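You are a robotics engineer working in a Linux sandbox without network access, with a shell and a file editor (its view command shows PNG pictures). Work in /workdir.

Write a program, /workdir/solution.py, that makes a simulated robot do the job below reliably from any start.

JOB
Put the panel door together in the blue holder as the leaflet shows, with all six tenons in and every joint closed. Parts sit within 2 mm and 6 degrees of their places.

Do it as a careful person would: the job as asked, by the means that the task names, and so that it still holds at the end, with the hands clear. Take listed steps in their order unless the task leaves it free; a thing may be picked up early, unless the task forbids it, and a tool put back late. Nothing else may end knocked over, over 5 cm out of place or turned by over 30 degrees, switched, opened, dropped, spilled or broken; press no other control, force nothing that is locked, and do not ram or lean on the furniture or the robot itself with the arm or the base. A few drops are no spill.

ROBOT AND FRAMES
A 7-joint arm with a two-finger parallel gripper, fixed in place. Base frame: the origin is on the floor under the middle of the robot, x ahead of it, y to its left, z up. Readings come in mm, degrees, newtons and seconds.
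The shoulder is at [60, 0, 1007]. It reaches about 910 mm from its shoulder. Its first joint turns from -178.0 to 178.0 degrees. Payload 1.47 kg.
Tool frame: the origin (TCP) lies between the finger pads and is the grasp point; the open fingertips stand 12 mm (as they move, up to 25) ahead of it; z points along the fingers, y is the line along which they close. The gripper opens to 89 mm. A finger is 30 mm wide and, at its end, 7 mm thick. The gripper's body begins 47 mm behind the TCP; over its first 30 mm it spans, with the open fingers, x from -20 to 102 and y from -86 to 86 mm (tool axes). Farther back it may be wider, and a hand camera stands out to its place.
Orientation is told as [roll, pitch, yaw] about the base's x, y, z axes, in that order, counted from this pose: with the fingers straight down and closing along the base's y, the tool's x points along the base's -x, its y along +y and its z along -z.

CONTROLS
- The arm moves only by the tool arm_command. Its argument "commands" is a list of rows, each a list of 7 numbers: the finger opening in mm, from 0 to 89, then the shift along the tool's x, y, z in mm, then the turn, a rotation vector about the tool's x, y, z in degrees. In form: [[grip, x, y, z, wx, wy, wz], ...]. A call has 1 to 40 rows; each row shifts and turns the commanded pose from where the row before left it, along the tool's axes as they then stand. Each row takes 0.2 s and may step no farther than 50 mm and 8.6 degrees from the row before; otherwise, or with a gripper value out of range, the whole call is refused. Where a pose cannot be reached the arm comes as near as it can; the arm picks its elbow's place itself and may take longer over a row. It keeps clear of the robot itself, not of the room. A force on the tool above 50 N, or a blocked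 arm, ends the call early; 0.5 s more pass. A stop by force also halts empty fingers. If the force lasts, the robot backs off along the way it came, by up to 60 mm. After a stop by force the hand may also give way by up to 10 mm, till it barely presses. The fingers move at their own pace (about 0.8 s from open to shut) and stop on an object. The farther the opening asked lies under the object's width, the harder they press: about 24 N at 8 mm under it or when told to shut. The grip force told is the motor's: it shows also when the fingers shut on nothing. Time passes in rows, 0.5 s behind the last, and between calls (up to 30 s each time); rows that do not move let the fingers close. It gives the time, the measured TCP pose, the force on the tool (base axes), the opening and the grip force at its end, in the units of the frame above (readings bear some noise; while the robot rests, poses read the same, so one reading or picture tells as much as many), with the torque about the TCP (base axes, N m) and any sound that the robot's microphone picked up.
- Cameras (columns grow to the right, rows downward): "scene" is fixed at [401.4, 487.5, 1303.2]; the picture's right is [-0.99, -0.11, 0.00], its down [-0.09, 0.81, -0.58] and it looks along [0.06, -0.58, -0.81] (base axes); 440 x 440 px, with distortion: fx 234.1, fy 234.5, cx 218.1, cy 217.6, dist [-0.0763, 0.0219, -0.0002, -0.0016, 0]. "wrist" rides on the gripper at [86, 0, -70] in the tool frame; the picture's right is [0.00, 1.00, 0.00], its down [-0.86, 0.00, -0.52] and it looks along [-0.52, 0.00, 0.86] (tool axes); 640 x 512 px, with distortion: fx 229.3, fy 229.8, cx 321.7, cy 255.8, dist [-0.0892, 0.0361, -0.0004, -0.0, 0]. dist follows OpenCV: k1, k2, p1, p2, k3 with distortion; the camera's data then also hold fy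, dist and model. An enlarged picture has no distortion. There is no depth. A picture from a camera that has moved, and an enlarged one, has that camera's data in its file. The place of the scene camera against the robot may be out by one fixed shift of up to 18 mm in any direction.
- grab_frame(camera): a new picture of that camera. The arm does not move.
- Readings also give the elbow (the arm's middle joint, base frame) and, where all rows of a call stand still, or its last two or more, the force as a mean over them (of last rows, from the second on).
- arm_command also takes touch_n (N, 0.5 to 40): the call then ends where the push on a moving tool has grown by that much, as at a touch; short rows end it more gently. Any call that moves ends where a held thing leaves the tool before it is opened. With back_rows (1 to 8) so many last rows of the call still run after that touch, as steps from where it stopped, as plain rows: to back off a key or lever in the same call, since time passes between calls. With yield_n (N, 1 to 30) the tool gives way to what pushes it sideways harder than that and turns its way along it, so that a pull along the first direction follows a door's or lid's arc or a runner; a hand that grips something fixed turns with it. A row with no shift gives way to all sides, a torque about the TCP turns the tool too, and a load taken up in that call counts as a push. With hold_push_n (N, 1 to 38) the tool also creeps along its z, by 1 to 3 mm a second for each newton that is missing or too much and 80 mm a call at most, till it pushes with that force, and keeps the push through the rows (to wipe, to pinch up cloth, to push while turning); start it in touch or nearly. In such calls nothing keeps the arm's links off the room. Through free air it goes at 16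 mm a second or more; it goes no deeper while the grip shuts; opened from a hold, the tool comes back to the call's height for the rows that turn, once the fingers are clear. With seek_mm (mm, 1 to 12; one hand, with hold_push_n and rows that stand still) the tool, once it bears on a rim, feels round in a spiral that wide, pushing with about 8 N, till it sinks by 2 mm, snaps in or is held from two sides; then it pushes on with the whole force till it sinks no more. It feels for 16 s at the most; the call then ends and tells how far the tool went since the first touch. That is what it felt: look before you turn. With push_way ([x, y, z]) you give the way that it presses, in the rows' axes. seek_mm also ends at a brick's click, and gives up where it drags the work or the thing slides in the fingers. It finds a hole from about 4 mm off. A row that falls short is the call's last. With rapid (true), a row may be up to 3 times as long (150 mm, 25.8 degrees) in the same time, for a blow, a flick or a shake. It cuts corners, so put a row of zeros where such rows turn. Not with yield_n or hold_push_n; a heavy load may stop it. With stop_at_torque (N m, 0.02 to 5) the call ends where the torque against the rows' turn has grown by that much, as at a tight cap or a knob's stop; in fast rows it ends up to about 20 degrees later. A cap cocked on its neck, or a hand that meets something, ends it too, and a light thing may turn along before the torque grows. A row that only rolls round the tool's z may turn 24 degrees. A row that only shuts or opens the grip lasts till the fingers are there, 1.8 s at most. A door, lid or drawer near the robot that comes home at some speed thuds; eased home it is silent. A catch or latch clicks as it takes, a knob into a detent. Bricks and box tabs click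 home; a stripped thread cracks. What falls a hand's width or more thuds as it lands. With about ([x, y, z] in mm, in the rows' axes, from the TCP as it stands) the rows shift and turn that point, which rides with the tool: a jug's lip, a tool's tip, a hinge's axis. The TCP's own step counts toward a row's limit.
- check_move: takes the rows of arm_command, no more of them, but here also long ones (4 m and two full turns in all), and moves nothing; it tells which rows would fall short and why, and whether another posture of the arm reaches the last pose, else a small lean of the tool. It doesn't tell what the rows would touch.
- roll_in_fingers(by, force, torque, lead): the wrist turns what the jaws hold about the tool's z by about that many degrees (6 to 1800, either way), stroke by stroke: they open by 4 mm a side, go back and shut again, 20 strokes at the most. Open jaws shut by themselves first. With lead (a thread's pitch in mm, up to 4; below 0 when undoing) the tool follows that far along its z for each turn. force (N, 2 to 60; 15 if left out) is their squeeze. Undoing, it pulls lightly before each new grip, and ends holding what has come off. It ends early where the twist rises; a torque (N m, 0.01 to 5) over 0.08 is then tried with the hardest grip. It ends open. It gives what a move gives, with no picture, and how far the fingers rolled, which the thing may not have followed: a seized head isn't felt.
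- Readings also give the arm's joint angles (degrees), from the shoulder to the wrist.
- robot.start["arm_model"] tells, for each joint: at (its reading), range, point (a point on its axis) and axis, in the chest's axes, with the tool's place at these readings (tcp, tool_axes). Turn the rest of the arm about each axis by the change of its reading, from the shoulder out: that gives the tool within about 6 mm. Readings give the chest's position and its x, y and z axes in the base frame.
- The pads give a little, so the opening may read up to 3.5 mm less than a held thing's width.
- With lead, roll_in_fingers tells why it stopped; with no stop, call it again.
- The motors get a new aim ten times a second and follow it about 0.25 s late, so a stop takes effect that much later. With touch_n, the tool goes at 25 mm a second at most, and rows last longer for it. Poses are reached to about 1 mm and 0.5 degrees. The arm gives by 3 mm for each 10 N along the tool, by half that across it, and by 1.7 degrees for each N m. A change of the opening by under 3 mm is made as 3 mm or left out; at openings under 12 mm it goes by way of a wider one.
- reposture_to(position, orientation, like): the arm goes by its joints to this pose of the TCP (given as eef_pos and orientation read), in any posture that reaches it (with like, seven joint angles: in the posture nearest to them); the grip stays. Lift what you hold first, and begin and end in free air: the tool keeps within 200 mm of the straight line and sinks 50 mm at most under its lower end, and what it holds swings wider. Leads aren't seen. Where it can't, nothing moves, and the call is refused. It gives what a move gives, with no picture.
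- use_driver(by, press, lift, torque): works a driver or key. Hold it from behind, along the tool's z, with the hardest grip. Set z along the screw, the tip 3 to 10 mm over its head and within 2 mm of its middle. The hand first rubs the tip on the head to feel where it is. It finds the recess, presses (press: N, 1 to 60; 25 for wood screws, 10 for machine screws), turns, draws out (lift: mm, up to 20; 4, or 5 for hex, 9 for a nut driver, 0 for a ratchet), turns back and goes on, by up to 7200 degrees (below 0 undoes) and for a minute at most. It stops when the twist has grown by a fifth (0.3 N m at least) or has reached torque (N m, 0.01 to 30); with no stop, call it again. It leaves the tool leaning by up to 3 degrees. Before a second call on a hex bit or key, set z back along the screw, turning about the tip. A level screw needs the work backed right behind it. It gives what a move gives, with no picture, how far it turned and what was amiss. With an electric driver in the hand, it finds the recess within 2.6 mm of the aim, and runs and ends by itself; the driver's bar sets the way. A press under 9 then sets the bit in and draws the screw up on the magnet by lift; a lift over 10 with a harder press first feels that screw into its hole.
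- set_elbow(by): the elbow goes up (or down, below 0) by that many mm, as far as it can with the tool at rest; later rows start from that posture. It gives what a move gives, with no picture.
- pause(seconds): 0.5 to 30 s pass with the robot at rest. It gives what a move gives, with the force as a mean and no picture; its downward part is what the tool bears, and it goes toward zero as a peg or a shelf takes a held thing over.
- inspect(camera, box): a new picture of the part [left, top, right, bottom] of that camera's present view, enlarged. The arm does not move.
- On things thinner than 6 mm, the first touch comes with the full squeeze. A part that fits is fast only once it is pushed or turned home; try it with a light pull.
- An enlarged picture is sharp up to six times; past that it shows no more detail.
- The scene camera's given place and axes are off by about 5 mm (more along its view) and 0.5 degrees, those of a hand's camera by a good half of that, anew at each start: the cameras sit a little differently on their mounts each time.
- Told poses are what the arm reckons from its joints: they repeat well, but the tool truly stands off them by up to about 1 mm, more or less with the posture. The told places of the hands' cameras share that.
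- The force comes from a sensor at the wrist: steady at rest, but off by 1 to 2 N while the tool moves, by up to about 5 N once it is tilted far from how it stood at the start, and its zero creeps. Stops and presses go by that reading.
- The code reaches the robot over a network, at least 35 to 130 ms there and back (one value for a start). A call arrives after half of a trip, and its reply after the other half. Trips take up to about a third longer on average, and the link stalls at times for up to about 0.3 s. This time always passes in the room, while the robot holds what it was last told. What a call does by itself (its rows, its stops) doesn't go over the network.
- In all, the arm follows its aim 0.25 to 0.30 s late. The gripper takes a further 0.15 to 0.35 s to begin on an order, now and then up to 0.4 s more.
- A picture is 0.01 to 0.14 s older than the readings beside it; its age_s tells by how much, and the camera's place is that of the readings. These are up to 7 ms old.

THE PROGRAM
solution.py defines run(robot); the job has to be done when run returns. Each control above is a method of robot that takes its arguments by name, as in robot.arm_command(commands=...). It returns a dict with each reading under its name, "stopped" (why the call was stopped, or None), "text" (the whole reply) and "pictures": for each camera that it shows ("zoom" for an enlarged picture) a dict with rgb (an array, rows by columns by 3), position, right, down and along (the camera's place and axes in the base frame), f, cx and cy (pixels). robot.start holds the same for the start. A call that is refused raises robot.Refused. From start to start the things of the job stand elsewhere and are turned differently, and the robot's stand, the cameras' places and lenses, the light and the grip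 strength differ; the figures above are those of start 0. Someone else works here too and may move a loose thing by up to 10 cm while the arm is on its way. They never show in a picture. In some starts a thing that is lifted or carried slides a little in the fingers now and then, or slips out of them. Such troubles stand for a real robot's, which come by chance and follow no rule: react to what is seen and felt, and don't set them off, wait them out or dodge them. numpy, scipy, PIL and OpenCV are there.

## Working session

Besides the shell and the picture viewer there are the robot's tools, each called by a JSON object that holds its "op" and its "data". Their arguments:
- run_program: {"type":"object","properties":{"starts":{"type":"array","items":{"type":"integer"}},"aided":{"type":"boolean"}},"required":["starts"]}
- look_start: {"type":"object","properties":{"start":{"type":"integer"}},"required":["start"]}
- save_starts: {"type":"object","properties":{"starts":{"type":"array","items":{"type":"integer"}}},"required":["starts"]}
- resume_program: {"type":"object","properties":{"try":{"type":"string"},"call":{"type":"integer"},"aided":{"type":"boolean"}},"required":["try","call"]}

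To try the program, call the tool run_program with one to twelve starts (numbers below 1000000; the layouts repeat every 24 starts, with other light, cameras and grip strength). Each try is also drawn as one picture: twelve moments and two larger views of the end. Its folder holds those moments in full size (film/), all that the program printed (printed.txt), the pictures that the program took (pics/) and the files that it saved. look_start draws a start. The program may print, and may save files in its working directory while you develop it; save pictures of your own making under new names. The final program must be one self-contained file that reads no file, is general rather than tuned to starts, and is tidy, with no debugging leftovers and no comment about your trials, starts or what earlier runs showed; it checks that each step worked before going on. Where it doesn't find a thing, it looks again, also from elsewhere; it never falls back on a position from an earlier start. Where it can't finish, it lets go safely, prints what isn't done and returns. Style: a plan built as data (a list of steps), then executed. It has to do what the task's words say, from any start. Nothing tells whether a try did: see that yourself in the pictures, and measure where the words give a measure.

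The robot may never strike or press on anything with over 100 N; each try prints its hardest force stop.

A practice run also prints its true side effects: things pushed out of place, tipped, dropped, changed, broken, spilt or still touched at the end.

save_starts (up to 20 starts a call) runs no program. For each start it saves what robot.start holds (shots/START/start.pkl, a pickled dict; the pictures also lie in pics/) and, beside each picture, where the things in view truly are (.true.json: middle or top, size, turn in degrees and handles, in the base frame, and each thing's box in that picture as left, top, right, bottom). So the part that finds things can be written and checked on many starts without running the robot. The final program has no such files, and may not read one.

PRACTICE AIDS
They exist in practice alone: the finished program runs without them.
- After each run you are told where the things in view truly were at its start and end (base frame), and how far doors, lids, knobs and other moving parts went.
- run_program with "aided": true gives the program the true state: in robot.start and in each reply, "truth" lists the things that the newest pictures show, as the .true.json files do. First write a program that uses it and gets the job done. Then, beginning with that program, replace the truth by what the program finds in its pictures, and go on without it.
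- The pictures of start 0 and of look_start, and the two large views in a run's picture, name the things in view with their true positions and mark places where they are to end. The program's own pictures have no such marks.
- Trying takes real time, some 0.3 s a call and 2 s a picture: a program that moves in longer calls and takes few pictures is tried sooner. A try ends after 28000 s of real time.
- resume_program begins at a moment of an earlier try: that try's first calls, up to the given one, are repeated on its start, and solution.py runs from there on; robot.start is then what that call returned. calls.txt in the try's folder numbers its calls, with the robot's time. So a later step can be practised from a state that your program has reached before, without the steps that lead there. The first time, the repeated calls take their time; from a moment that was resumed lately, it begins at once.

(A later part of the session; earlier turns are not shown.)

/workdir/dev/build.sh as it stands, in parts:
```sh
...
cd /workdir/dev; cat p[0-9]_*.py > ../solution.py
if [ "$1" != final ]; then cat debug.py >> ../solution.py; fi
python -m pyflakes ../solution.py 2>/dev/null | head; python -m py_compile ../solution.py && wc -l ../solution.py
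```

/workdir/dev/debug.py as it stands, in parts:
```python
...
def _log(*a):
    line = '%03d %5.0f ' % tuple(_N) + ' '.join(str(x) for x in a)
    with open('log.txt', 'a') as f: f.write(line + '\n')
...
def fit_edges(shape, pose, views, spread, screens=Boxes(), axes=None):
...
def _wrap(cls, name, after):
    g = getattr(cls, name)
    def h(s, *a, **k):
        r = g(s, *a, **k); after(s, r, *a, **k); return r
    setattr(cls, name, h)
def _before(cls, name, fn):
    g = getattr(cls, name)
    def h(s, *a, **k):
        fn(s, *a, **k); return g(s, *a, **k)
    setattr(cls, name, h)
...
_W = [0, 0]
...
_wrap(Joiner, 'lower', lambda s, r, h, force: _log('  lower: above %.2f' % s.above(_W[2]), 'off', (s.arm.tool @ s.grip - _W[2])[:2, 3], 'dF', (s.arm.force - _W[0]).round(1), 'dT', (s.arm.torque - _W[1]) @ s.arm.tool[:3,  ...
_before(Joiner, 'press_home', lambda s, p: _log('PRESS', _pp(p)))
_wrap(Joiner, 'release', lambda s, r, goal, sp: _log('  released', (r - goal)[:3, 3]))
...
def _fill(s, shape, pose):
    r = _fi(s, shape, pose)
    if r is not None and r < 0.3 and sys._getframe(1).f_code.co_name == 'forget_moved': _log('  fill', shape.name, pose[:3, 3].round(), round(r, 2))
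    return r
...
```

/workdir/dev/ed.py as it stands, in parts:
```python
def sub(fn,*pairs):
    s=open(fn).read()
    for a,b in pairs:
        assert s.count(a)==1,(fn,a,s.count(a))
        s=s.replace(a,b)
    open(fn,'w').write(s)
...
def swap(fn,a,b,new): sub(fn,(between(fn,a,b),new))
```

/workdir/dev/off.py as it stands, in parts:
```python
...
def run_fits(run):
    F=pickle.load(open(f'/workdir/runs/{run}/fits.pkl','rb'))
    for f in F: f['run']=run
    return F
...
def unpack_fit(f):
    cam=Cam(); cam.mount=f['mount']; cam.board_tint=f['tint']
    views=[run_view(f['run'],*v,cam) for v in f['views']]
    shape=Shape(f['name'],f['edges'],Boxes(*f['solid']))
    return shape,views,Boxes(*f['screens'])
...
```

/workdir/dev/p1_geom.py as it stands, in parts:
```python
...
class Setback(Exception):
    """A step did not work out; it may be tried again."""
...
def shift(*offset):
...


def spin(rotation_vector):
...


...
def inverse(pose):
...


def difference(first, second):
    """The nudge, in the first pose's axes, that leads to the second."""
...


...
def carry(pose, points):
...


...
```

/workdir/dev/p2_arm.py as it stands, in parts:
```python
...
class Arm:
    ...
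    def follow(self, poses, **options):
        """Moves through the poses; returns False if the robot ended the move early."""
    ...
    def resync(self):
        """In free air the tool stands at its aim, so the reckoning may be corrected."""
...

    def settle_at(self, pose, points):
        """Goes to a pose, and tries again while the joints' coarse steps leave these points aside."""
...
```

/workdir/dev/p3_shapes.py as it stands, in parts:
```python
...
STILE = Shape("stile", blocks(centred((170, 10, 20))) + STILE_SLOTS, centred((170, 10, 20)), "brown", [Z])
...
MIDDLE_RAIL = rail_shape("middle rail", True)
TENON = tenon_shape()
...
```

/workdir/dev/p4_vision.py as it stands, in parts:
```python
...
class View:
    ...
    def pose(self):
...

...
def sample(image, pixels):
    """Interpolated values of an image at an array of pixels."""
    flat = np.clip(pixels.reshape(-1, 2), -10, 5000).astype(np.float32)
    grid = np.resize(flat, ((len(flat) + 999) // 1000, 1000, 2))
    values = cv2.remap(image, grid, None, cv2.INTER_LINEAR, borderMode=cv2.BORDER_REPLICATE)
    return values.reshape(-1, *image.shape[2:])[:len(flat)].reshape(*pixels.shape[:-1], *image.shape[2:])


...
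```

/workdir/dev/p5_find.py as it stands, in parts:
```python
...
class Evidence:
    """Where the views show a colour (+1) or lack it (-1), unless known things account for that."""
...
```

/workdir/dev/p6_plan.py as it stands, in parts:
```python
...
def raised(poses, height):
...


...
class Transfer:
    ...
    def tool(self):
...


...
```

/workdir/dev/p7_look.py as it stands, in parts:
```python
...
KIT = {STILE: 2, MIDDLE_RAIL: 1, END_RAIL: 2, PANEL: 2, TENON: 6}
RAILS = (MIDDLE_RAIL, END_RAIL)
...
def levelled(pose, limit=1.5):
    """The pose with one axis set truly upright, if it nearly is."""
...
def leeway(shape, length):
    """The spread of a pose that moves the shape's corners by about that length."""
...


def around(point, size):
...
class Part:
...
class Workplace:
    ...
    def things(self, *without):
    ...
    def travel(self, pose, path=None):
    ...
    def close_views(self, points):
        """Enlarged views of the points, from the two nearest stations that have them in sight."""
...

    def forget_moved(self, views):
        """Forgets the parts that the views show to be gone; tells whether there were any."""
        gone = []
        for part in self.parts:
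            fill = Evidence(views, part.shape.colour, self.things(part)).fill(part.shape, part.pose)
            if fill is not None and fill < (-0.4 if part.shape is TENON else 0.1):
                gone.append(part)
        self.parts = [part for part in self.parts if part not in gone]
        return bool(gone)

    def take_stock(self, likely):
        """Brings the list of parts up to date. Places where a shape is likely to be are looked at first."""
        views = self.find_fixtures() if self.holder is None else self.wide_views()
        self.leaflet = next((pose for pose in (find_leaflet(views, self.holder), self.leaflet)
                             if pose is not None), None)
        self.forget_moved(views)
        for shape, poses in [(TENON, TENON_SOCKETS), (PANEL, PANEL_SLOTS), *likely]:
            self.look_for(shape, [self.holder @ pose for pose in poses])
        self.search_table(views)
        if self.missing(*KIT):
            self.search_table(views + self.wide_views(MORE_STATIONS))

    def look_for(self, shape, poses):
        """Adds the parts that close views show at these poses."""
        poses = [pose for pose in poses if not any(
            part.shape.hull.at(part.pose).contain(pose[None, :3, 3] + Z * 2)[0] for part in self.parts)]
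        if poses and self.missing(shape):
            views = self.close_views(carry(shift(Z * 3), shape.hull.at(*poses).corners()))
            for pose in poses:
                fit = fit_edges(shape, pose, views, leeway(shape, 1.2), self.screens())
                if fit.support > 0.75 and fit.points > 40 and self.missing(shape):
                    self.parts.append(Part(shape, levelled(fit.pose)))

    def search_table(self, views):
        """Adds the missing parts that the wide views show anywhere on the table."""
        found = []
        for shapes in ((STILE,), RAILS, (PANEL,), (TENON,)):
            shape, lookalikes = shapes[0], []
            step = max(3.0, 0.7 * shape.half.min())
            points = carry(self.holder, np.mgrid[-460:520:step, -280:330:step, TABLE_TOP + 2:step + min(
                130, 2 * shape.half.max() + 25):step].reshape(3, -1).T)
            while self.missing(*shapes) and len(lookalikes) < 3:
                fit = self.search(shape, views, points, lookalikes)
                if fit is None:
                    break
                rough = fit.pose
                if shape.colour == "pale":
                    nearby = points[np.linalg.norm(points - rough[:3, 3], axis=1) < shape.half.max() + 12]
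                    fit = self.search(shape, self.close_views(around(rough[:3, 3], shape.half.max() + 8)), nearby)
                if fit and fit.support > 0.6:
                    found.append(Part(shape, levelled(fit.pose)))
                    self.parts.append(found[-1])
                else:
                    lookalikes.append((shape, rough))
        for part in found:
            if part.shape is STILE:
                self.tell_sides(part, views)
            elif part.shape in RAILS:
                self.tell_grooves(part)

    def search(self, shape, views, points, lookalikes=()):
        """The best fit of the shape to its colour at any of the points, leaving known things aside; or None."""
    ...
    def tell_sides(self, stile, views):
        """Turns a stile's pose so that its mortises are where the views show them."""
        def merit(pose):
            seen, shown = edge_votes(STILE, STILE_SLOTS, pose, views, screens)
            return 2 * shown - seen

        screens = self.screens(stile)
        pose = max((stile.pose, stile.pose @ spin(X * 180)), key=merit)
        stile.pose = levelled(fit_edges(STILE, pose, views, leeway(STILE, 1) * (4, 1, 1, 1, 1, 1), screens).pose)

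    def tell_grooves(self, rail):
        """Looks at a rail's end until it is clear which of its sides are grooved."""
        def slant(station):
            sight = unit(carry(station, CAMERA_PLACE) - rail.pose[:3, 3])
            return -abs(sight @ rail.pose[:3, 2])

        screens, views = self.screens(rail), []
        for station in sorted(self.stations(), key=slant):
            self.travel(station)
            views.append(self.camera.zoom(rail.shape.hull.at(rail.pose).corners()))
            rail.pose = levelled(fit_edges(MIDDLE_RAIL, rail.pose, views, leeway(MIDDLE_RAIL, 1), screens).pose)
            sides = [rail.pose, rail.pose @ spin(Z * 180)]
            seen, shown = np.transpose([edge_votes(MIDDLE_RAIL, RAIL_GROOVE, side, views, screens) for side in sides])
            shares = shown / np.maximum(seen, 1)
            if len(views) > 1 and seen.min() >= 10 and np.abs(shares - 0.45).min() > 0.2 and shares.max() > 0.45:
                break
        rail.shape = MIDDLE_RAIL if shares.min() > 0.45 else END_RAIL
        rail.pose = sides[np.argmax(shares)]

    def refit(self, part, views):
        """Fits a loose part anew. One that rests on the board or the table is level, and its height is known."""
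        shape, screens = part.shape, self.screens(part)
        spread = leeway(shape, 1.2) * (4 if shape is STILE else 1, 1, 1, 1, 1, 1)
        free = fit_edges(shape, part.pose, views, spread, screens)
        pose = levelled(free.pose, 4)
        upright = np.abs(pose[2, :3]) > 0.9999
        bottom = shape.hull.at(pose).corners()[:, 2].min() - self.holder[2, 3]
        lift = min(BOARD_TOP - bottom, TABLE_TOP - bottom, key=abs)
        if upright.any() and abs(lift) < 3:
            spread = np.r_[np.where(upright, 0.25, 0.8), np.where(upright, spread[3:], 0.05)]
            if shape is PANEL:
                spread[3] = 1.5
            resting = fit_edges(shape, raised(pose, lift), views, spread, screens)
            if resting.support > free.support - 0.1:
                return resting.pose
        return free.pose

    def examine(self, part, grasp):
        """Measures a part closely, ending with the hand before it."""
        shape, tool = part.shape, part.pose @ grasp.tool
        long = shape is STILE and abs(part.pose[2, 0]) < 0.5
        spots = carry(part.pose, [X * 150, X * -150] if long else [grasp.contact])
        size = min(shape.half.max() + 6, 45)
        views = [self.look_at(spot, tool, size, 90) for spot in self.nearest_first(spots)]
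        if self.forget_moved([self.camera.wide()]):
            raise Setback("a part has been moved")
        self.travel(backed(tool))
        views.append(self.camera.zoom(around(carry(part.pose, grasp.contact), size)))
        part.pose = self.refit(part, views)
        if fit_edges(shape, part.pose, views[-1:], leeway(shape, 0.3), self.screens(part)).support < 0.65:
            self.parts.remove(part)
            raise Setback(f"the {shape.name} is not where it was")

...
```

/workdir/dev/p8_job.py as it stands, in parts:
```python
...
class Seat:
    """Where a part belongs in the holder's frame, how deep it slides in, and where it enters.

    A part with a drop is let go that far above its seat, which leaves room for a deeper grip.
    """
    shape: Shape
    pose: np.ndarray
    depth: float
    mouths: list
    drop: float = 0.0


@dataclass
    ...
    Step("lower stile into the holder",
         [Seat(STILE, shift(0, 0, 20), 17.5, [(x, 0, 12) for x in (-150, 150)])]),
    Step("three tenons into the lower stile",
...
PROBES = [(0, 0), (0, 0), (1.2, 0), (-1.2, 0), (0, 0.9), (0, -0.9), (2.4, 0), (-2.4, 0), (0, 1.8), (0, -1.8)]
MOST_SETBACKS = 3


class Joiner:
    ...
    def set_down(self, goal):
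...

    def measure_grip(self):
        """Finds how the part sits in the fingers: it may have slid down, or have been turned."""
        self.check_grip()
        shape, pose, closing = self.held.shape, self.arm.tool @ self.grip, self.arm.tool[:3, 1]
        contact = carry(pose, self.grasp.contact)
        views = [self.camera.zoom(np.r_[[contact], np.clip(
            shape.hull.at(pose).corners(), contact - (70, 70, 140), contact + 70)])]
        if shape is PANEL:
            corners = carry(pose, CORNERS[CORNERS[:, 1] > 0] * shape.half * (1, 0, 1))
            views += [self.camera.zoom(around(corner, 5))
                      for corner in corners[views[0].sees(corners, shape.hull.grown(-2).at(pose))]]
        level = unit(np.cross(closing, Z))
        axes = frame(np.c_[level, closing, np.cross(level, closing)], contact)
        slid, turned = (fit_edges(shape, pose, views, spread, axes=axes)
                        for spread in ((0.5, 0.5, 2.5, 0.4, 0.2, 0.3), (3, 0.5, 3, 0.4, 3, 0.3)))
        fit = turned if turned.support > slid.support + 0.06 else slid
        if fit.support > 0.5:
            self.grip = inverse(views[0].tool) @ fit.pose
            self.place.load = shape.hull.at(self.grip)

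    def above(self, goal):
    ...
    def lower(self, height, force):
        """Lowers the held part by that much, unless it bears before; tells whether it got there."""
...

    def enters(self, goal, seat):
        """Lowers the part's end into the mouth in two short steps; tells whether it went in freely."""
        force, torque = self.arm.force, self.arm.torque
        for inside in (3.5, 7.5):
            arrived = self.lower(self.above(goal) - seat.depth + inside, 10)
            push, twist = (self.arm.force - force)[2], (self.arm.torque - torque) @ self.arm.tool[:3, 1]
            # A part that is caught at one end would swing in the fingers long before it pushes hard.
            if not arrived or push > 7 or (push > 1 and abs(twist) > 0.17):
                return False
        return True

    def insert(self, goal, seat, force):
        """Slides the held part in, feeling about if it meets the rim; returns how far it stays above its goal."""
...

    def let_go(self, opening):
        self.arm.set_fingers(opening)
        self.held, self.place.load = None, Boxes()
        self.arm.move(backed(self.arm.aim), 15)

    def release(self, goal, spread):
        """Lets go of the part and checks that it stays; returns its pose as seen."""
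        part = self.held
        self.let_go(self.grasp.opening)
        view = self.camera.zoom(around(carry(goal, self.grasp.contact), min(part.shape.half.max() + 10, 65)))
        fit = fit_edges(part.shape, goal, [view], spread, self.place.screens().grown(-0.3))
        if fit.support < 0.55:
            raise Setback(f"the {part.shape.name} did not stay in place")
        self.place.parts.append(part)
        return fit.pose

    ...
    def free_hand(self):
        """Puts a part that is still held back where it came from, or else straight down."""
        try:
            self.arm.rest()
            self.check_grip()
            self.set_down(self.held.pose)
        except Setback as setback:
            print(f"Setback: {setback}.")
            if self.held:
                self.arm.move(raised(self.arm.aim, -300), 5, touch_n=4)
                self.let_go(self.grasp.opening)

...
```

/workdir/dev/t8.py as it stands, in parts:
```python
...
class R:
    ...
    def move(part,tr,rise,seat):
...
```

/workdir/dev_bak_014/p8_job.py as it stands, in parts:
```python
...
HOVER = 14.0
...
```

```bash
cd /workdir; cat dev/ed.py dev/lg.sh dev/ov.py dev/off.py; grep -h "fit look_for" runs/015*/log.txt | awk '{print $5, $(NF-2), $NF}' | sort | uniq -c | sort -k2,2 -k3,3n | awk '{printf "%s:%s(%s,n%s) ", $2,$3,$1,$4} END{print ""}' | fold -w 200 | head -20
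```

```text
def sub(fn,*pairs):
    s=open(fn).read()
    for a,b in pairs:
        assert s.count(a)==1,(fn,a,s.count(a))
        s=s.replace(a,b)
    open(fn,'w').write(s)
def between(fn,a,b):
    s=open(fn).read(); i=s.index(a); return s[i:s.index(b,i) if b else None]
def swap(fn,a,b,new): sub(fn,(between(fn,a,b),new))
#!/bin/bash
# lg.sh run from to [grep -v pattern]
awk -v a=$2 -v b=$3 '$1+0>=a && $1+0<=b' /workdir/runs/$1/log.txt | grep -v -E "${4:-zzzz}" | sed -E 's/ +/ /g; s/\[ /[/g; s/stopped in row/row/' | cut -c1-${W:-170}
import sys,re,glob
for d in sys.argv[1:]:
    out=[]; last=None
    for l in open(f'/workdir/runs/{d}/log.txt'):
        n=l[:3]
        if ' FIT ' in l or ' PARK ' in l:
            nm=re.search(r'(FIT|PARK) (\w+)',l); out.append(' %s%s'%('P' if nm[1]=='PARK' else '',nm[2][:3]))
        elif ' enters ' in l: out.append('.' if 'True' in l else 'x')
        elif ' PRESS ' in l: out.append('p')
        elif 'SETBACK' in l:
            t=l.split('SETBACK ')[1].strip().replace('the ','')[:22]
            out.append('!' if t==last else f'<{n} {t}>'); last=t
        elif 'SOUND' in l: out.append(f'<{n} thud>')
        elif 'END' in l: out.append(' '+l.split('END')[1].strip())
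        elif 'Traceback' in l: out.append(' CRASH')
    print(d.split('start')[1]+':',''.join(out))
"""offline helpers"""
import pickle,sys,time,glob,os
for f in sorted(glob.glob('/workdir/dev/p[0-9]_*.py')):
    exec(compile(open(f).read(),f,'exec'))
np.set_printoptions(precision=2,suppress=True,linewidth=170)
class Cam:
    def __init__(s): s.mount=np.eye(4)
def load(s,cam=None):
    o=pickle.load(open(f'/workdir/runs/010_start{s}/survey.pkl','rb')); cam=cam or Cam()
    tr={(t['name'],tuple(t['centre'])):t for x in o for t in (x[3] or [])}
    return [View(x[0],x[1],88.8,cam) for x in o],cam,list(tr.values())
def draw(view,items,scale=1,gamma=0.7,screens=Boxes()):
    im=(255*(view.rgb[:,:,::-1]/255.)**gamma).astype(np.uint8)
    im=cv2.resize(im,None,fx=scale,fy=scale,interpolation=cv2.INTER_CUBIC)
    for shape,pose in items:
        _,px,_,_=edge_points(shape,pose,view,screens,600)
        for u in (px+0.5)*scale-0.5: cv2.circle(im,tuple(np.rint(u*16).astype(int).tolist()),12,(0,255,0),-1,cv2.LINE_AA,4)
    return im
def rectify(view,pose,x0,x1,y0,y1,res):
    xs=np.arange(x0,x1,1/res); ys=np.arange(y1,y0,-1/res)
    P=np.stack([*np.meshgrid(xs,ys),np.zeros((len(ys),len(xs)))],-1)
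    im=sample(view.rgb,view.project(carry(pose,P)))
    return (255*(im[:,:,::-1]/255.)**0.7).astype(np.uint8)
def ruler(im,x0,y1,res,step=10):
    im=im.copy(); h,w=im.shape[:2]
    for x in np.arange(np.ceil(x0/step)*step,x0+w/res,step):
        u=int(round((x-x0)*res)); cv2.line(im,(u,0),(u,h),(0,0,255) if x%(5*step) else (0,255,255),1) if x%(5*step)==0 else cv2.line(im,(u,0),(u,8),(0,0,255),1)
        if x%(5*step)==0: cv2.putText(im,'%d'%x,(u+2,20),0,0.45,(0,255,255))
    for y in np.arange(np.floor(y1/step)*step,y1-h/res,-step):
        v=int(round((y1-y)*res)); cv2.line(im,(0,v),(w if y%(5*step)==0 else 8,v),(0,255,255),1)
        if y%(5*step)==0: cv2.putText(im,'%d'%y,(10,v-2),0,0.45,(0,255,255))
    return im
def edge_offsets(shape,cases,reach=4,minlen=0,thresh=0.0):
    """cases: (pose, views, screens). Prints per-edge least-squares offsets in the shape's frame."""
    acc={}
    for pose,views,screens in cases:
        for v in views:
            loc,px,n,own=edge_points(shape,pose,v,screens,1500)
            if len(loc)<4: continue
            J=np.stack([((v.project(carry(pose,loc+0.01*a))-px)*n).sum(1)/0.01 for a in np.eye(3)],1)
            pl,cl=edge_candidates(v,px,n,reach,1)
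            for j,p,c,o in zip(J,pl[:,0],cl[:,0],own):
                if c>0.3: acc.setdefault(o,[]).append((*j,p))
    for o in sorted(acc):
        A=np.array(acc[o]); w=np.ones(len(A))
        if len(A)<12 or np.linalg.norm(shape.edges[o,1]-shape.edges[o,0])<minlen: continue
        for it in range(8):
            x=np.linalg.solve((A[:,:3].T*w)@A[:,:3]+1.0*np.eye(3),(A[:,:3].T*w)@A[:,3]); r=A[:,3]-A[:,:3]@x; w=1/(1+(r/0.6)**2)
        if np.abs(x).max()>=thresh: print(shape.edges[o,0],shape.edges[o,1],'off',x,'n',len(A),'mad %.2f'%np.median(np.abs(r)))
def merged(*shapes):
    m=Shape('m',np.concatenate([s.edges for s in shapes]),[(0,1,0,1,0,1)]); m.solid=sum((s.solid for s in shapes[1:]),shapes[0].solid); return m
import json
def run_fits(run):
    F=pickle.load(open(f'/workdir/runs/{run}/fits.pkl','rb'))
    for f in F: f['run']=run
    return F
@cache
def pic_files(run):
    calls=[0]+[int(l.split()[0]) for l in open(f'/workdir/runs/{run}/calls.txt') if 'inspect' in l or 'grab_frame' in l]
    fs=sorted((f for f in glob.glob(f'/workdir/runs/{run}/pics/*.png') if 'scene' not in f),key=lambda f:int(os.path.basename(f).split('_')[0]))
    assert len(fs)==len(calls),(len(fs),len(calls))
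    return dict(zip(calls,fs))
def run_view(run,meta,tool,opening,cam):
    pic=dict(meta); pic['rgb']=cv2.imread(pic_files(run)[meta.get('call',0)])[:,:,::-1].copy()
    return View(pic,tool,opening,cam)
def unpack_fit(f):
    cam=Cam(); cam.mount=f['mount']; cam.board_tint=f['tint']
    views=[run_view(f['run'],*v,cam) for v in f['views']]
    shape=Shape(f['name'],f['edges'],Boxes(*f['solid']))
    return shape,views,Boxes(*f['screens'])
def tile(ims,cols):
    h=max(i.shape[0] for i in ims); w=max(i.shape[1] for i in ims)
    ims=[np.pad(i,((0,h-i.shape[0]),(0,w-i.shape[1]),(0,0))) for i in ims]
    while len(ims)%cols: ims.append(ims[0]*0)
    return np.vstack([np.hstack(ims[i:i+cols]) for i in range(0,len(ims),cols)])
def show_fits(F,calls,out,cols=2,scale=1,which=-1):
    ims=[]
    for c in calls:
        f=[f for f in F if f['n']==c][0]; shape,views,screens=unpack_fit(f)
        im=draw(views[which],[(shape,f['result'])],scale,screens=screens); cv2.putText(im,'%d %s'%(c,f['who']),(5,15),0,0.5,(0,255,255)); ims.append(im)
    cv2.imwrite(out,tile(ims,cols))
end:0.20(1,n725) middle:0.18(1,n643) panel:0.87(1,n693) panel:0.90(1,n696) panel:0.90(1,n698) panel:0.90(1,n704) panel:0.91(1,n693) panel:0.91(2,n695) panel:0.92(1,n690) panel:0.92(1,n691) panel:0.92(
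1,n700) panel:0.92(1,n704) panel:0.92(1,n706) panel:0.93(1,n687) panel:0.93(1,n688) panel:0.93(1,n693) panel:0.93(1,n707) tenon:0.72(1,n322) tenon:0.75(1,n317) tenon:0.75(1,n319) tenon:0.75(1,n344) te
non:0.76(1,n328) tenon:0.76(1,n338) tenon:0.77(1,n326) tenon:0.77(1,n333) tenon:0.78(1,n310) tenon:0.78(1,n342) tenon:0.78(1,n353) tenon:0.78(1,n355) tenon:0.79(1,n304) tenon:0.79(1,n314) tenon:0.80(1
,n333) tenon:0.80(1,n335) tenon:0.80(1,n345) tenon:0.81(1,n311) tenon:0.81(1,n329) tenon:0.81(1,n344) tenon:0.81(1,n346) tenon:0.82(1,n342) tenon:0.83(1,n328) tenon:0.83(1,n340) tenon:0.84(1,n352) ten
on:0.85(1,n310) tenon:0.85(1,n314) tenon:0.86(1,n323) tenon:0.86(1,n335) tenon:0.86(1,n352) tenon:0.87(1,n307) tenon:0.87(1,n317) tenon:0.87(1,n326) tenon:0.87(1,n332) tenon:0.87(1,n339) tenon:0.88(1,
n323) tenon:0.88(1,n343) tenon:0.88(1,n348) tenon:0.89(1,n317) tenon:0.89(1,n328) tenon:0.90(1,n335) tenon:0.91(1,n311) tenon:0.91(1,n351) tenon:0.92(1,n339) tenon:0.92(1,n342) tenon:0.93(1,n330) teno
n:0.94(1,n313) tenon:0.95(1,n316) 
```

```bash
cd /workdir; python dev/ov.py runs/015*; for r in runs/015*; do echo $r; grep -h "SETBACK\|STOCK" $r/log.txt | cut -c1-160; done
```

```text
runs/015_start24
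036    85 STOCK [705.33  81.1  758.48] True ['panel@[ 682.4 -219.9  817.8] yaw-90 tilt2.0', 'panel@[ 582.3 -220.1  818.2] yaw-90 tilt2.2', 'stile@[605.1  72.1 7
161   318 SETBACK the arm was stopped on its way (stopped in row 5: the held thing left the tool; the commanded pose is now the measured one)
162   320 SETBACK the end rail slipped out of the fingers
196   393 STOCK [705.33  81.1  758.48] True ['panel@[ 682.4 -219.9  817.8] yaw-90 tilt2.0', 'panel@[ 582.3 -220.1  818.2] yaw-90 tilt2.2', 'stile@[535.1  80.8 7
196   393 SETBACK no middle rail can be taken as it lies
208   411 STOCK [705.33  81.1  758.48] True ['panel@[ 682.4 -219.9  817.8] yaw-90 tilt2.0', 'panel@[ 582.3 -220.1  818.2] yaw-90 tilt2.2', 'stile@[535.1  80.8 7
208   411 SETBACK no middle rail can be taken as it lies
220   440 STOCK [705.33  81.1  758.48] True ['panel@[ 682.4 -219.9  817.8] yaw-90 tilt2.0', 'panel@[ 582.3 -220.1  818.2] yaw-90 tilt2.2', 'stile@[535.1  80.8 7
220   440 SETBACK no middle rail can be taken as it lies
runs/015_start25
runs/015_start26
runs/015_start27
036    91 STOCK [605.79  31.02 758.32] True ['panel@[ 582.4 -270.1  817.4] yaw-90 tilt1.9', 'panel@[ 482.3 -270.2  818. ] yaw-90 tilt2.1', 'stile@[510.7  31.  7
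runs/015_start29
036    88 STOCK [606.43  81.59 758.66] True ['panel@[ 583.9 -218.9  818.6] yaw-90 tilt2.1', 'panel@[ 483.8 -219.4  818.4] yaw-90 tilt2.4', 'stile@[511.2  81.3 7
098   172 SETBACK the stile does not go home
110   190 STOCK [606.43  81.59 758.66] True ['panel@[ 583.9 -218.9  818.6] yaw-90 tilt2.1', 'panel@[ 483.8 -219.4  818.4] yaw-90 tilt2.4', 'stile@[436.5  81.  7
449   815 SETBACK a part has left the door
461   836 STOCK [606.43  81.59 758.66] True ['stile@[609.3  79.6 779.2] yaw90 tilt8.0'] 13
461   836 SETBACK no stile can be taken as it lies
473   865 STOCK [606.43  81.59 758.66] True ['stile@[609.3  79.6 779.2] yaw90 tilt8.0'] 13
473   865 SETBACK no stile can be taken as it lies
485   893 STOCK [606.43  81.59 758.66] True ['stile@[609.3  79.6 779.2] yaw90 tilt8.0'] 13
485   893 SETBACK no stile can be taken as it lies
runs/015_start30
036    93 STOCK [655.5   30.13 758.48] True ['panel@[ 632.8 -270.3  817.8] yaw-90 tilt2.0', 'panel@[ 532.8 -270.6  818.8] yaw-90 tilt2.1', 'stile@[560.4  30.2 7
182   367 SETBACK no end rail can be taken as it lies
194   385 STOCK [655.5   30.13 758.48] True ['panel@[ 632.8 -270.3  817.8] yaw-90 tilt2.0', 'panel@[ 532.8 -270.6  818.8] yaw-90 tilt2.1', 'stile@[485.4  29.9 7
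194   385 SETBACK no end rail can be taken as it lies
206   414 STOCK [655.5   30.13 758.48] True ['panel@[ 632.8 -270.3  817.8] yaw-90 tilt2.0', 'panel@[ 532.8 -270.6  818.8] yaw-90 tilt2.1', 'stile@[485.4  29.9 7
206   414 SETBACK no end rail can be taken as it lies
218   446 STOCK [655.5   30.13 758.48] True ['panel@[ 632.8 -270.3  817.8] yaw-90 tilt2.0', 'panel@[ 532.8 -270.6  818.8] yaw-90 tilt2.1', 'stile@[485.4  29.9 7
218   446 SETBACK no end rail can be taken as it lies
runs/015_start32
runs/015_start44
036    92 STOCK [605.81  29.88 758.56] True ['panel@[ 582.7 -270.9  816.6] yaw-90 tilt1.9', 'panel@[ 482.2 -271.2  817.8] yaw-90 tilt2.2', 'stile@[519.1 -24.2 7Traceback (most recent call last):
  File "/workdir/dev/ov.py", line 4, in <module>
    for l in open(f'/workdir/runs/{d}/log.txt'):
             ~~~~^^^^^^^^^^^^^^^^^^^^^^^^^^^^^^
FileNotFoundError: [Errno 2] No such file or directory: '/workdir/runs/runs/015_start24/log.txt'
```

```bash
cd /workdir/dev; python ov.py 015_start{24,27,29,30,44}; W=150 ./lg.sh 015_start29 37 100 "TRUTH|settled"
```

```text
24:  sti. ten. ten. tenx. end. Pend<161 arm was stopped on its><162 end rail slipped out o><196 no middle rail can be >!! real 620 cpu 144
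27:  sti. ten. ten. ten. mid. end. end. pan.p pan. ten. ten. tenxx. stix.p real 954 cpu 121
29:  stixxxxxx.p<098 stile does not go home> sti. ten. ten. ten. Pmid. endx. end. mid. pan.p pan.p ten. ten. ten. sti.p<449 a part has left door><461 no stile can be taken >!! real 1300 cpu 188
30:  stix. tenxx.p ten. ten. mid. end.<182 no end rail can be tak>!!! real 610 cpu 127
44:  stix. ten. ten. ten. midx. end. end. pan.p pan.p ten. ten. ten. sti.p real 988 cpu 121
040 97 fit measure_seat assembly [38, 40] [1.91 -1.86 -0.02 0.03 0.02 -0.2 ] sup 0.85 n 609
047 109 fit refit stile [42, 44, 47] [-1.34 1.78 0.93 -0.13 0. -0.15] sup 0.95 n 1226
047 109 fit refit stile [42, 44, 47] [-0.26 0.04 0.23 0. 0.01 -0. ] sup 0.92 n 1222
047 109 fit examine stile [47] [0.14 -0.05 0.28 0.03 0.02 0.12] sup 0.94 n 420
051 118 picked gap 20.0 F [0.1 0.2 -1.6] q [1. 10. 9. 130. -2. 40. -78.]
053 119 fit measure_grip stile [53] [-0.34 -0.22 0.57 0.08 -0.01 0.26] sup 0.96 n 412
053 119 fit measure_grip stile [53] [-0.47 -0.22 0.67 0.07 -0.02 0.26] sup 0.96 n 413
058 126 lower: above 15.52 off [0.72 -0.4 ] dF [-0.4 -1.6 3.8] dT [0.01 0.32 -0.03]
058 126 enters False
060 127 fit measure_grip stile [60] [-0.29 0.04 0.77 0.09 0.3 0.01] sup 0.92 n 409
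060 127 fit measure_grip stile [60] [0.21 0.06 0.38 0.09 1.23 0.03] sup 0.94 n 406
064 132 lower: above 15.57 off [-0.1 -0.19] dF [-0.4 0.2 1.8] dT [0.01 -0.21 0.06]
064 132 enters False
066 133 fit measure_grip stile [66] [0.04 -0.15 -0.33 0.09 0.06 0.09] sup 0.91 n 406
066 133 fit measure_grip stile [66] [-0.08 -0.14 -0.28 0.1 0.08 0.1 ] sup 0.92 n 407
070 138 lower: above 17.65 off [0.85 -1.02] dF [-2.3 -1.3 6.8] dT [0.13 0.27 -0.03]
070 138 enters False
072 139 fit measure_grip stile [72] [0.19 -0.16 0.06 0.09 0.17 -0.04] sup 0.95 n 397
072 139 fit measure_grip stile [72] [0.44 -0.16 -0.16 0.08 0.55 -0.04] sup 0.94 n 397
075 143 lower: above 15.92 off [0.66 1.3 ] dF [-0.8 -1.1 3.9] dT [-0.01 0.32 -0.04]
075 143 enters False
077 144 fit measure_grip stile [77] [-0.08 -0.01 0.36 0.07 0.36 0.01] sup 0.92 n 397
077 144 fit measure_grip stile [77] [0.42 -0.03 -0.12 0.06 1.33 -0.01] sup 0.91 n 391
082 151 lower: above 14.25 off [0.46 -0.6 ] dF [-2.1 0.5 2.3] dT [0.1 -0.32 0.07]
082 151 enters False
084 152 fit measure_grip stile [84] [0.14 -0.01 -0.15 0.05 0.05 -0.05] sup 0.97 n 394
084 152 fit measure_grip stile [84] [-0.18 -0.02 0. 0.04 -0.14 -0.05] sup 0.97 n 394
086 155 lower: above 15.40 off [-0.87 0.1 ] dF [0.3 1.2 3.8] dT [0.04 -0.24 -0.03]
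086 155 enters False
088 156 fit measure_grip stile [88] [-0.18 0.48 -1.6 -0.09 -0.11 0.03] sup 0.90 n 408
088 156 fit measure_grip stile [88] [-0.75 0.44 -0.19 -0.07 -2.06 -0.01] sup 0.95 n 421
090 159 lower: above 13.40 off [0.49 -2.29] dF [0.5 0.2 0.2] dT [0.06 -0.05 -0.03]
091 161 lower: above 10.50 off [0.29 -2.45] dF [0.1 0.4 0.3] dT [-0.01 -0.07 -0.03]
091 161 enters True
092 162 stop: row 6: touch [-0.1 0.2 0.6] gap 20.0
092 162 lower: above 6.90 off [0.49 -2.47] dF [-0.4 0.4 2.1] dT [0.02 -0.3 0.01]
095 165 fit release stile [95] [-0.2 0.09 5.37 -0.03 -0.14 -0.02] sup 0.92 n 379
095 165 released [-0.09 -0.21 5.37]
095 165 PRESS stile@[604.6 79.7 778.6] yaw90 tilt0.0
097 171 stop: row 11: touch [-0.3 -0.5 1.7] gap 0.0
098 172 SETBACK the stile does not go home
```

```bash
cd /workdir/dev; cat > /tmp/q.py <<'E'
import sys; sys.path.insert(0,'/workdir/dev')
from off import *
for run in sorted(glob.glob('/workdir/runs/01[45]_start*')):
    run=os.path.basename(run)
    try: F=run_fits(run)
    except Exception as e: continue
    f=[f for f in F if f['who']=='measure_seat'][:1]
    if not f: continue
    f=f[0]; shape,views,screens=unpack_fit(f)
    r=fit_edges(shape,f['pose'],views,(1.5,1.5,1,0.1,0.05,0.4),screens,f['axes'])
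    print(run,f['pose'][:3,3],f['result'][:3,3],'%.2f'%f['support'],r.pose[:3,3],'%.2f'%r.support, difference(f['pose'],r.pose)[3:])
E
python /tmp/q.py
```

```text
014_start0 [704.39  80.16 758.89] [704.88  77.76 758.74] 0.65 [704.91  77.86 758.73] 0.80 [ 0.01  0.06 -0.09]
014_start1 [705.02  81.41 758.08] [703.98  78.22 758.24] 0.74 [703.99  78.36 758.36] 0.85 [-0.01  0.04 -0.18]
014_start13 [554.71 129.8  759.35] [555.45 128.05 759.6 ] 0.73 [555.46 128.11 759.85] 0.81 [ 0.02 -0.03 -0.09]
014_start18 [655.27 -18.79 758.5 ] [655.37 -19.51 758.19] 0.61 [655.51 -19.14 757.54] 0.75 [-0.03  0.01 -0.18]
014_start2 [555.77 -19.79 758.51] [555.19 -18.14 758.13] 0.62 [555.14 -18.11 758.22] 0.74 [-0.07  0.01 -0.03]
014_start20 [605.37  30.48 758.84] [605.76  28.82 758.44] 0.74 [605.78  28.91 758.47] 0.86 [ 0.03 -0.    0.03]
014_start21 [554.74 130.98 758.39] [555.09 128.72 758.34] 0.75 [555.09 128.73 758.4 ] 0.86 [ 0.05  0.   -0.04]
014_start3 [605.12  30.62 758.64] [605.08  27.86 758.7 ] 0.77 [605.12  27.96 758.96] 0.83 [-0.    0.01 -0.22]
014_start5 [604.73  80.3  758.96] [605.04  79.05 758.99] 0.71 [605.03  77.96 759.16] 0.85 [ 0.04 -0.   -0.15]
014_start6 [655.36  30.29 759.05] [655.16  27.44 759.72] 0.69 [655.14  27.51 759.85] 0.84 [ 0.03 -0.01 -0.15]
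014_start7 [655.11  79.69 758.94] [655.07  78.09 758.94] 0.71 [655.08  77.69 759.02] 0.86 [ 0.03 -0.   -0.09]
014_start8 [705.15  80.36 758.72] [705.37  77.58 758.63] 0.73 [705.37  77.66 758.82] 0.83 [ 0.05 -0.05 -0.1 ]
015_start24 [705.33  81.1  758.48] [704.61  79.85 758.34] 0.83 [704.48  79.18 757.69] 0.77 [ 0.1   0.02 -0.17]
015_start27 [605.79  31.02 758.32] [605.78  30.66 757.81] 0.88 [605.79  30.48 757.55] 0.85 [-0.02 -0.02 -0.08]
015_start29 [606.43  81.59 758.66] [604.59  79.68 758.64] 0.85 [604.58  79.66 758.62] 0.85 [ 0.03  0.02 -0.2 ]
015_start30 [655.5   30.13 758.48] [654.08  28.16 758.25] 0.82 [654.09  28.3  758.24] 0.82 [ 0.01 -0.04 -0.22]
015_start44 [605.81  29.88 758.56] [605.61  28.23 758.54] 0.83 [605.61  28.22 758.55] 0.82 [ 0.03 -0.01 -0.15]
```

```bash
cd /workdir/dev; cat > /tmp/e.py <<'E'
from ed import *
sub('p4_vision.py',("    grid = np.resize(flat, ((len(flat) + 999) // 1000, 1000, 2))","    grid = np.resize(flat, (len(flat) // 1000 + 1, 1000, 2))"))
swap('p7_look.py','    def forget_moved(','    def take_stock(','''    def is_gone(self, part, views):
        """Whether the views show the part's place without its colour and without its edges."""
        fill = Evidence(views, part.shape.colour, self.things(part)).fill(part.shape, part.pose)
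        if fill is None or part.shape is TENON:
            return (fill or 0) < -0.4
        return fill < 0.1 and (not part.seat or fit_edges(
            part.shape, part.pose, views, leeway(part.shape, 1), self.screens(part)).support < 0.5)

    def forget_moved(self, views):
        """Forgets the parts that the views show to be gone; tells whether there were any."""
        gone = [part for part in self.parts if self.is_gone(part, views)]
        self.parts = [part for part in self.parts if part not in gone]
        return bool(gone)

''')
sub('p7_look.py',("if fit.support > 0.75 and fit.points > 40","if fit.support > 0.62 and fit.points > 40"),
("""                rough = fit.pose
                if shape.colour == "pale":
                    nearby = points[np.linalg.norm(points - rough[:3, 3], axis=1) < shape.half.max() + 12]
                    fit = self.search(shape, self.close_views(around(rough[:3, 3], shape.half.max() + 8)), nearby)
                if fit and fit.support > 0.6:
                    found.append(Part(shape, levelled(fit.pose)))
                    self.parts.append(found[-1])
""","""                rough, best_views = fit.pose, views
                if shape.colour == "pale":
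                    nearby = points[np.linalg.norm(points - rough[:3, 3], axis=1) < shape.half.max() + 12]
                    best_views = self.close_views(around(rough[:3, 3], shape.half.max() + 8))
                    fit = self.search(shape, best_views, nearby)
                if fit and fit.support > 0.6:
                    found.append((Part(shape, levelled(fit.pose)), best_views))
                    self.parts.append(found[-1][0])
"""),
("""        for part in found:
            if part.shape is STILE:
                self.tell_sides(part, views)
            elif part.shape in RAILS:
                self.tell_grooves(part)
""","""        for part, best_views in found:
            if part.shape in RAILS:
                self.tell_grooves(part)
            else:
                if part.shape is STILE:
                    self.tell_sides(part, best_views)
                self.refit(part, best_views)
"""),
("""        pose = max((stile.pose, stile.pose @ spin(X * 180)), key=merit)
        stile.pose = levelled(fit_edges(STILE, pose, views, leeway(STILE, 1) * (4, 1, 1, 1, 1, 1), screens).pose)
""","""        stile.pose = max((stile.pose, stile.pose @ spin(X * 180)), key=merit)
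"""),
("""            rail.pose = levelled(fit_edges(MIDDLE_RAIL, rail.pose, views, leeway(MIDDLE_RAIL, 1), screens).pose)
""","""            self.refit(rail, views)
"""),
("""        if upright.any() and abs(lift) < 3:
""","""        part.pose = free.pose
        if upright.any() and abs(lift) < 4.4:
"""),
("""            resting = fit_edges(shape, raised(pose, lift), views, spread, screens)
            if resting.support > free.support - 0.1:
                return resting.pose
        return free.pose
""","""            resting = fit_edges(shape, raised(pose, lift), views, spread, screens)
            if resting.support > free.support - 0.1:
                part.pose = resting.pose
"""),
("""        part.pose = self.refit(part, views)
        if fit_edges(shape, part.pose, views[-1:], leeway(shape, 0.3), self.screens(part)).support < 0.65:
""","""        self.refit(part, views)
        fits = [fit_edges(shape, part.pose, [view], leeway(shape, 0.4), self.screens(part)) for view in views]
        if fits[-1].points < 20 or any(fit.support < 0.65 for fit in fits if fit.points >= 20):
"""))
swap('p8_job.py','    def enters(','    def let_go(','''    def wiggle(self, radius):
        """Moves the held part once round a level circle."""
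        middle = self.arm.aim
        self.arm.follow([shift(carry(spin(Z * turn), X * radius)) @ middle for turn in range(0, 361, 30)]
                        + [middle] * 3)

    def enters(self, goal, seat):
        """Works the part's end into the mouth in two short steps; tells whether it went in."""
        def caught():
            push, twist = (self.arm.force - force)[2], (self.arm.torque - torque) @ self.arm.tool[:3, 1]
            # A part that is caught at one end would swing in the fingers long before it pushes hard.
            return push > 6 or (push > 1 and abs(twist) > 0.15)

        force, torque = self.arm.force, self.arm.torque
        for inside in (3.5, 7.5):
            if not self.lower(self.above(goal) - seat.depth + inside, 10):
                return False
            for radius in WIGGLES:
                if caught():
                    self.wiggle(radius)
            if caught():
                return False
            aside = (self.arm.force - force) * (1, 1, 0)
            if np.linalg.norm(aside) > 3:
                self.arm.follow([shift(aside / SIDEWAYS_STIFFNESS) @ self.arm.aim] * 3)
        return True

    def insert(self, goal, seat, force):
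        """Slides the held part in, feeling about if it meets the rim; returns how far it stays above its goal."""
        self.place.travel(raised(goal, seat.depth + HOVER) @ inverse(self.grip))
        for attempt, probe in enumerate(PROBES):
            self.measure_grip(knocked=attempt > 0)
            aim = shift(self.place.holder[:3, :2] @ probe) @ goal
            self.arm.settle_at(raised(aim, seat.depth + 3) @ inverse(self.grip), carry(self.place.holder, seat.mouths))
            if self.enters(goal, seat):
                self.lower(self.above(goal) - (seat.drop or -2 - force / 2), force)
                if self.above(goal) < seat.slack:
                    return self.above(goal)
            self.arm.move(raised(aim, seat.depth + 8) @ inverse(self.grip), 10)
            self.arm.resync()
        raise Setback(f"the {self.held.shape.name} does not go in")

''')
sub('p8_job.py',("""    A part with a drop is let go that far above its seat, which leaves room for a deeper grip.
""","""    A part with a drop is let go that far above its seat, which leaves room for a deeper grip.
    One that sticks higher than its slack is drawn out again, instead of being pressed home.
"""),("""    drop: float = 0.0
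""","""    drop: float = 0.0
    slack: float = np.inf
"""),("[(x, 0, 12) for x in (-150, 150)])]","[(x, 0, 12) for x in (-150, 150)], slack=3.5)]"),
("""MOST_SETBACKS = 3
""","""WIGGLES = (1.0, 1.8, 2.6)
SIDEWAYS_STIFFNESS = 6.0
MOST_SETBACKS = 3
"""),
("def measure_grip(self):","def measure_grip(self, knocked):"),
("turned.support > slid.support + 0.06","turned.support > slid.support + (0.02 if knocked else 0.06)"),
("""            self.set_down(self.held.pose)
""","""            part = self.held
            self.set_down(part.pose)
            self.place.parts.remove(part)
"""))
sub('debug.py',("_before(Joiner, 'press_home'","_wrap(Joiner, 'wiggle', lambda s, r, rad: _log('  wiggle', rad, 'above %.2f' % s.above(_W[2]), 'dF', (s.arm.force - _W[0]).round(1), 'dT', (s.arm.torque - _W[1]) @ s.arm.tool[:3, :3]))\n_before(Joiner, 'press_home'"),
("== 'forget_moved'","== 'is_gone'"))
sub('ov.py',("        elif ' PRESS '","        elif ' wiggle ' in l: out.append('w')\n        elif ' PRESS '"))
E
PYTHONPATH=. python /tmp/e.py && ./build.sh; grep -h "fit examine" ../runs/015*/log.txt | awk '{print $(NF-2)}' | sort -n | head -12 | tr '\n' ' '
cat > /tmp/q.py <<'E'
import sys; sys.path.insert(0,'/workdir/dev')
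from off import *
out=[]
for run in sorted(glob.glob('/workdir/runs/015_start*')):
    run=os.path.basename(run)
    F=run_fits(run)
    for f0,f in zip(F,F[1:]):
        if f['who']!='examine': continue
        shape,views,screens=unpack_fit(f0); sh=[s for s in KIT if s.name==shape.name][0]
        r=[fit_edges(sh,f['pose'],[v],leeway(sh,0.4),screens) for v in views]
        out.append((min(x.support for x in r),run,f['n'],shape.name,[(round(x.support,2),x.points) for x in r]))
for o in sorted(out)[:8]: print(o[1:])
E
python /tmp/q.py
```

```text
1814 ../solution.py
0.81 0.83 0.84 0.84 0.85 0.86 0.88 0.88 0.89 0.90 0.91 0.91 ('015_start27', 191, 'panel', [(np.float64(0.78), 357), (np.float64(0.85), 357)])
('015_start30', 146, 'middle rail', [(np.float64(0.8), 278), (np.float64(0.84), 274)])
('015_start29', 295, 'panel', [(np.float64(0.83), 350), (np.float64(0.82), 354)])
('015_start29', 270, 'middle rail', [(np.float64(0.86), 328), (np.float64(0.84), 328)])
('015_start27', 223, 'panel', [(np.float64(0.87), 357), (np.float64(0.85), 356)])
('015_start29', 121, 'stile', [(np.float64(0.86), 370), (np.float64(0.94), 433), (np.float64(0.94), 436)])
('015_start29', 324, 'panel', [(np.float64(0.86), 350), (np.float64(0.88), 355)])
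('015_start27', 129, 'middle rail', [(np.float64(0.87), 368), (np.float64(0.86), 343)])
```

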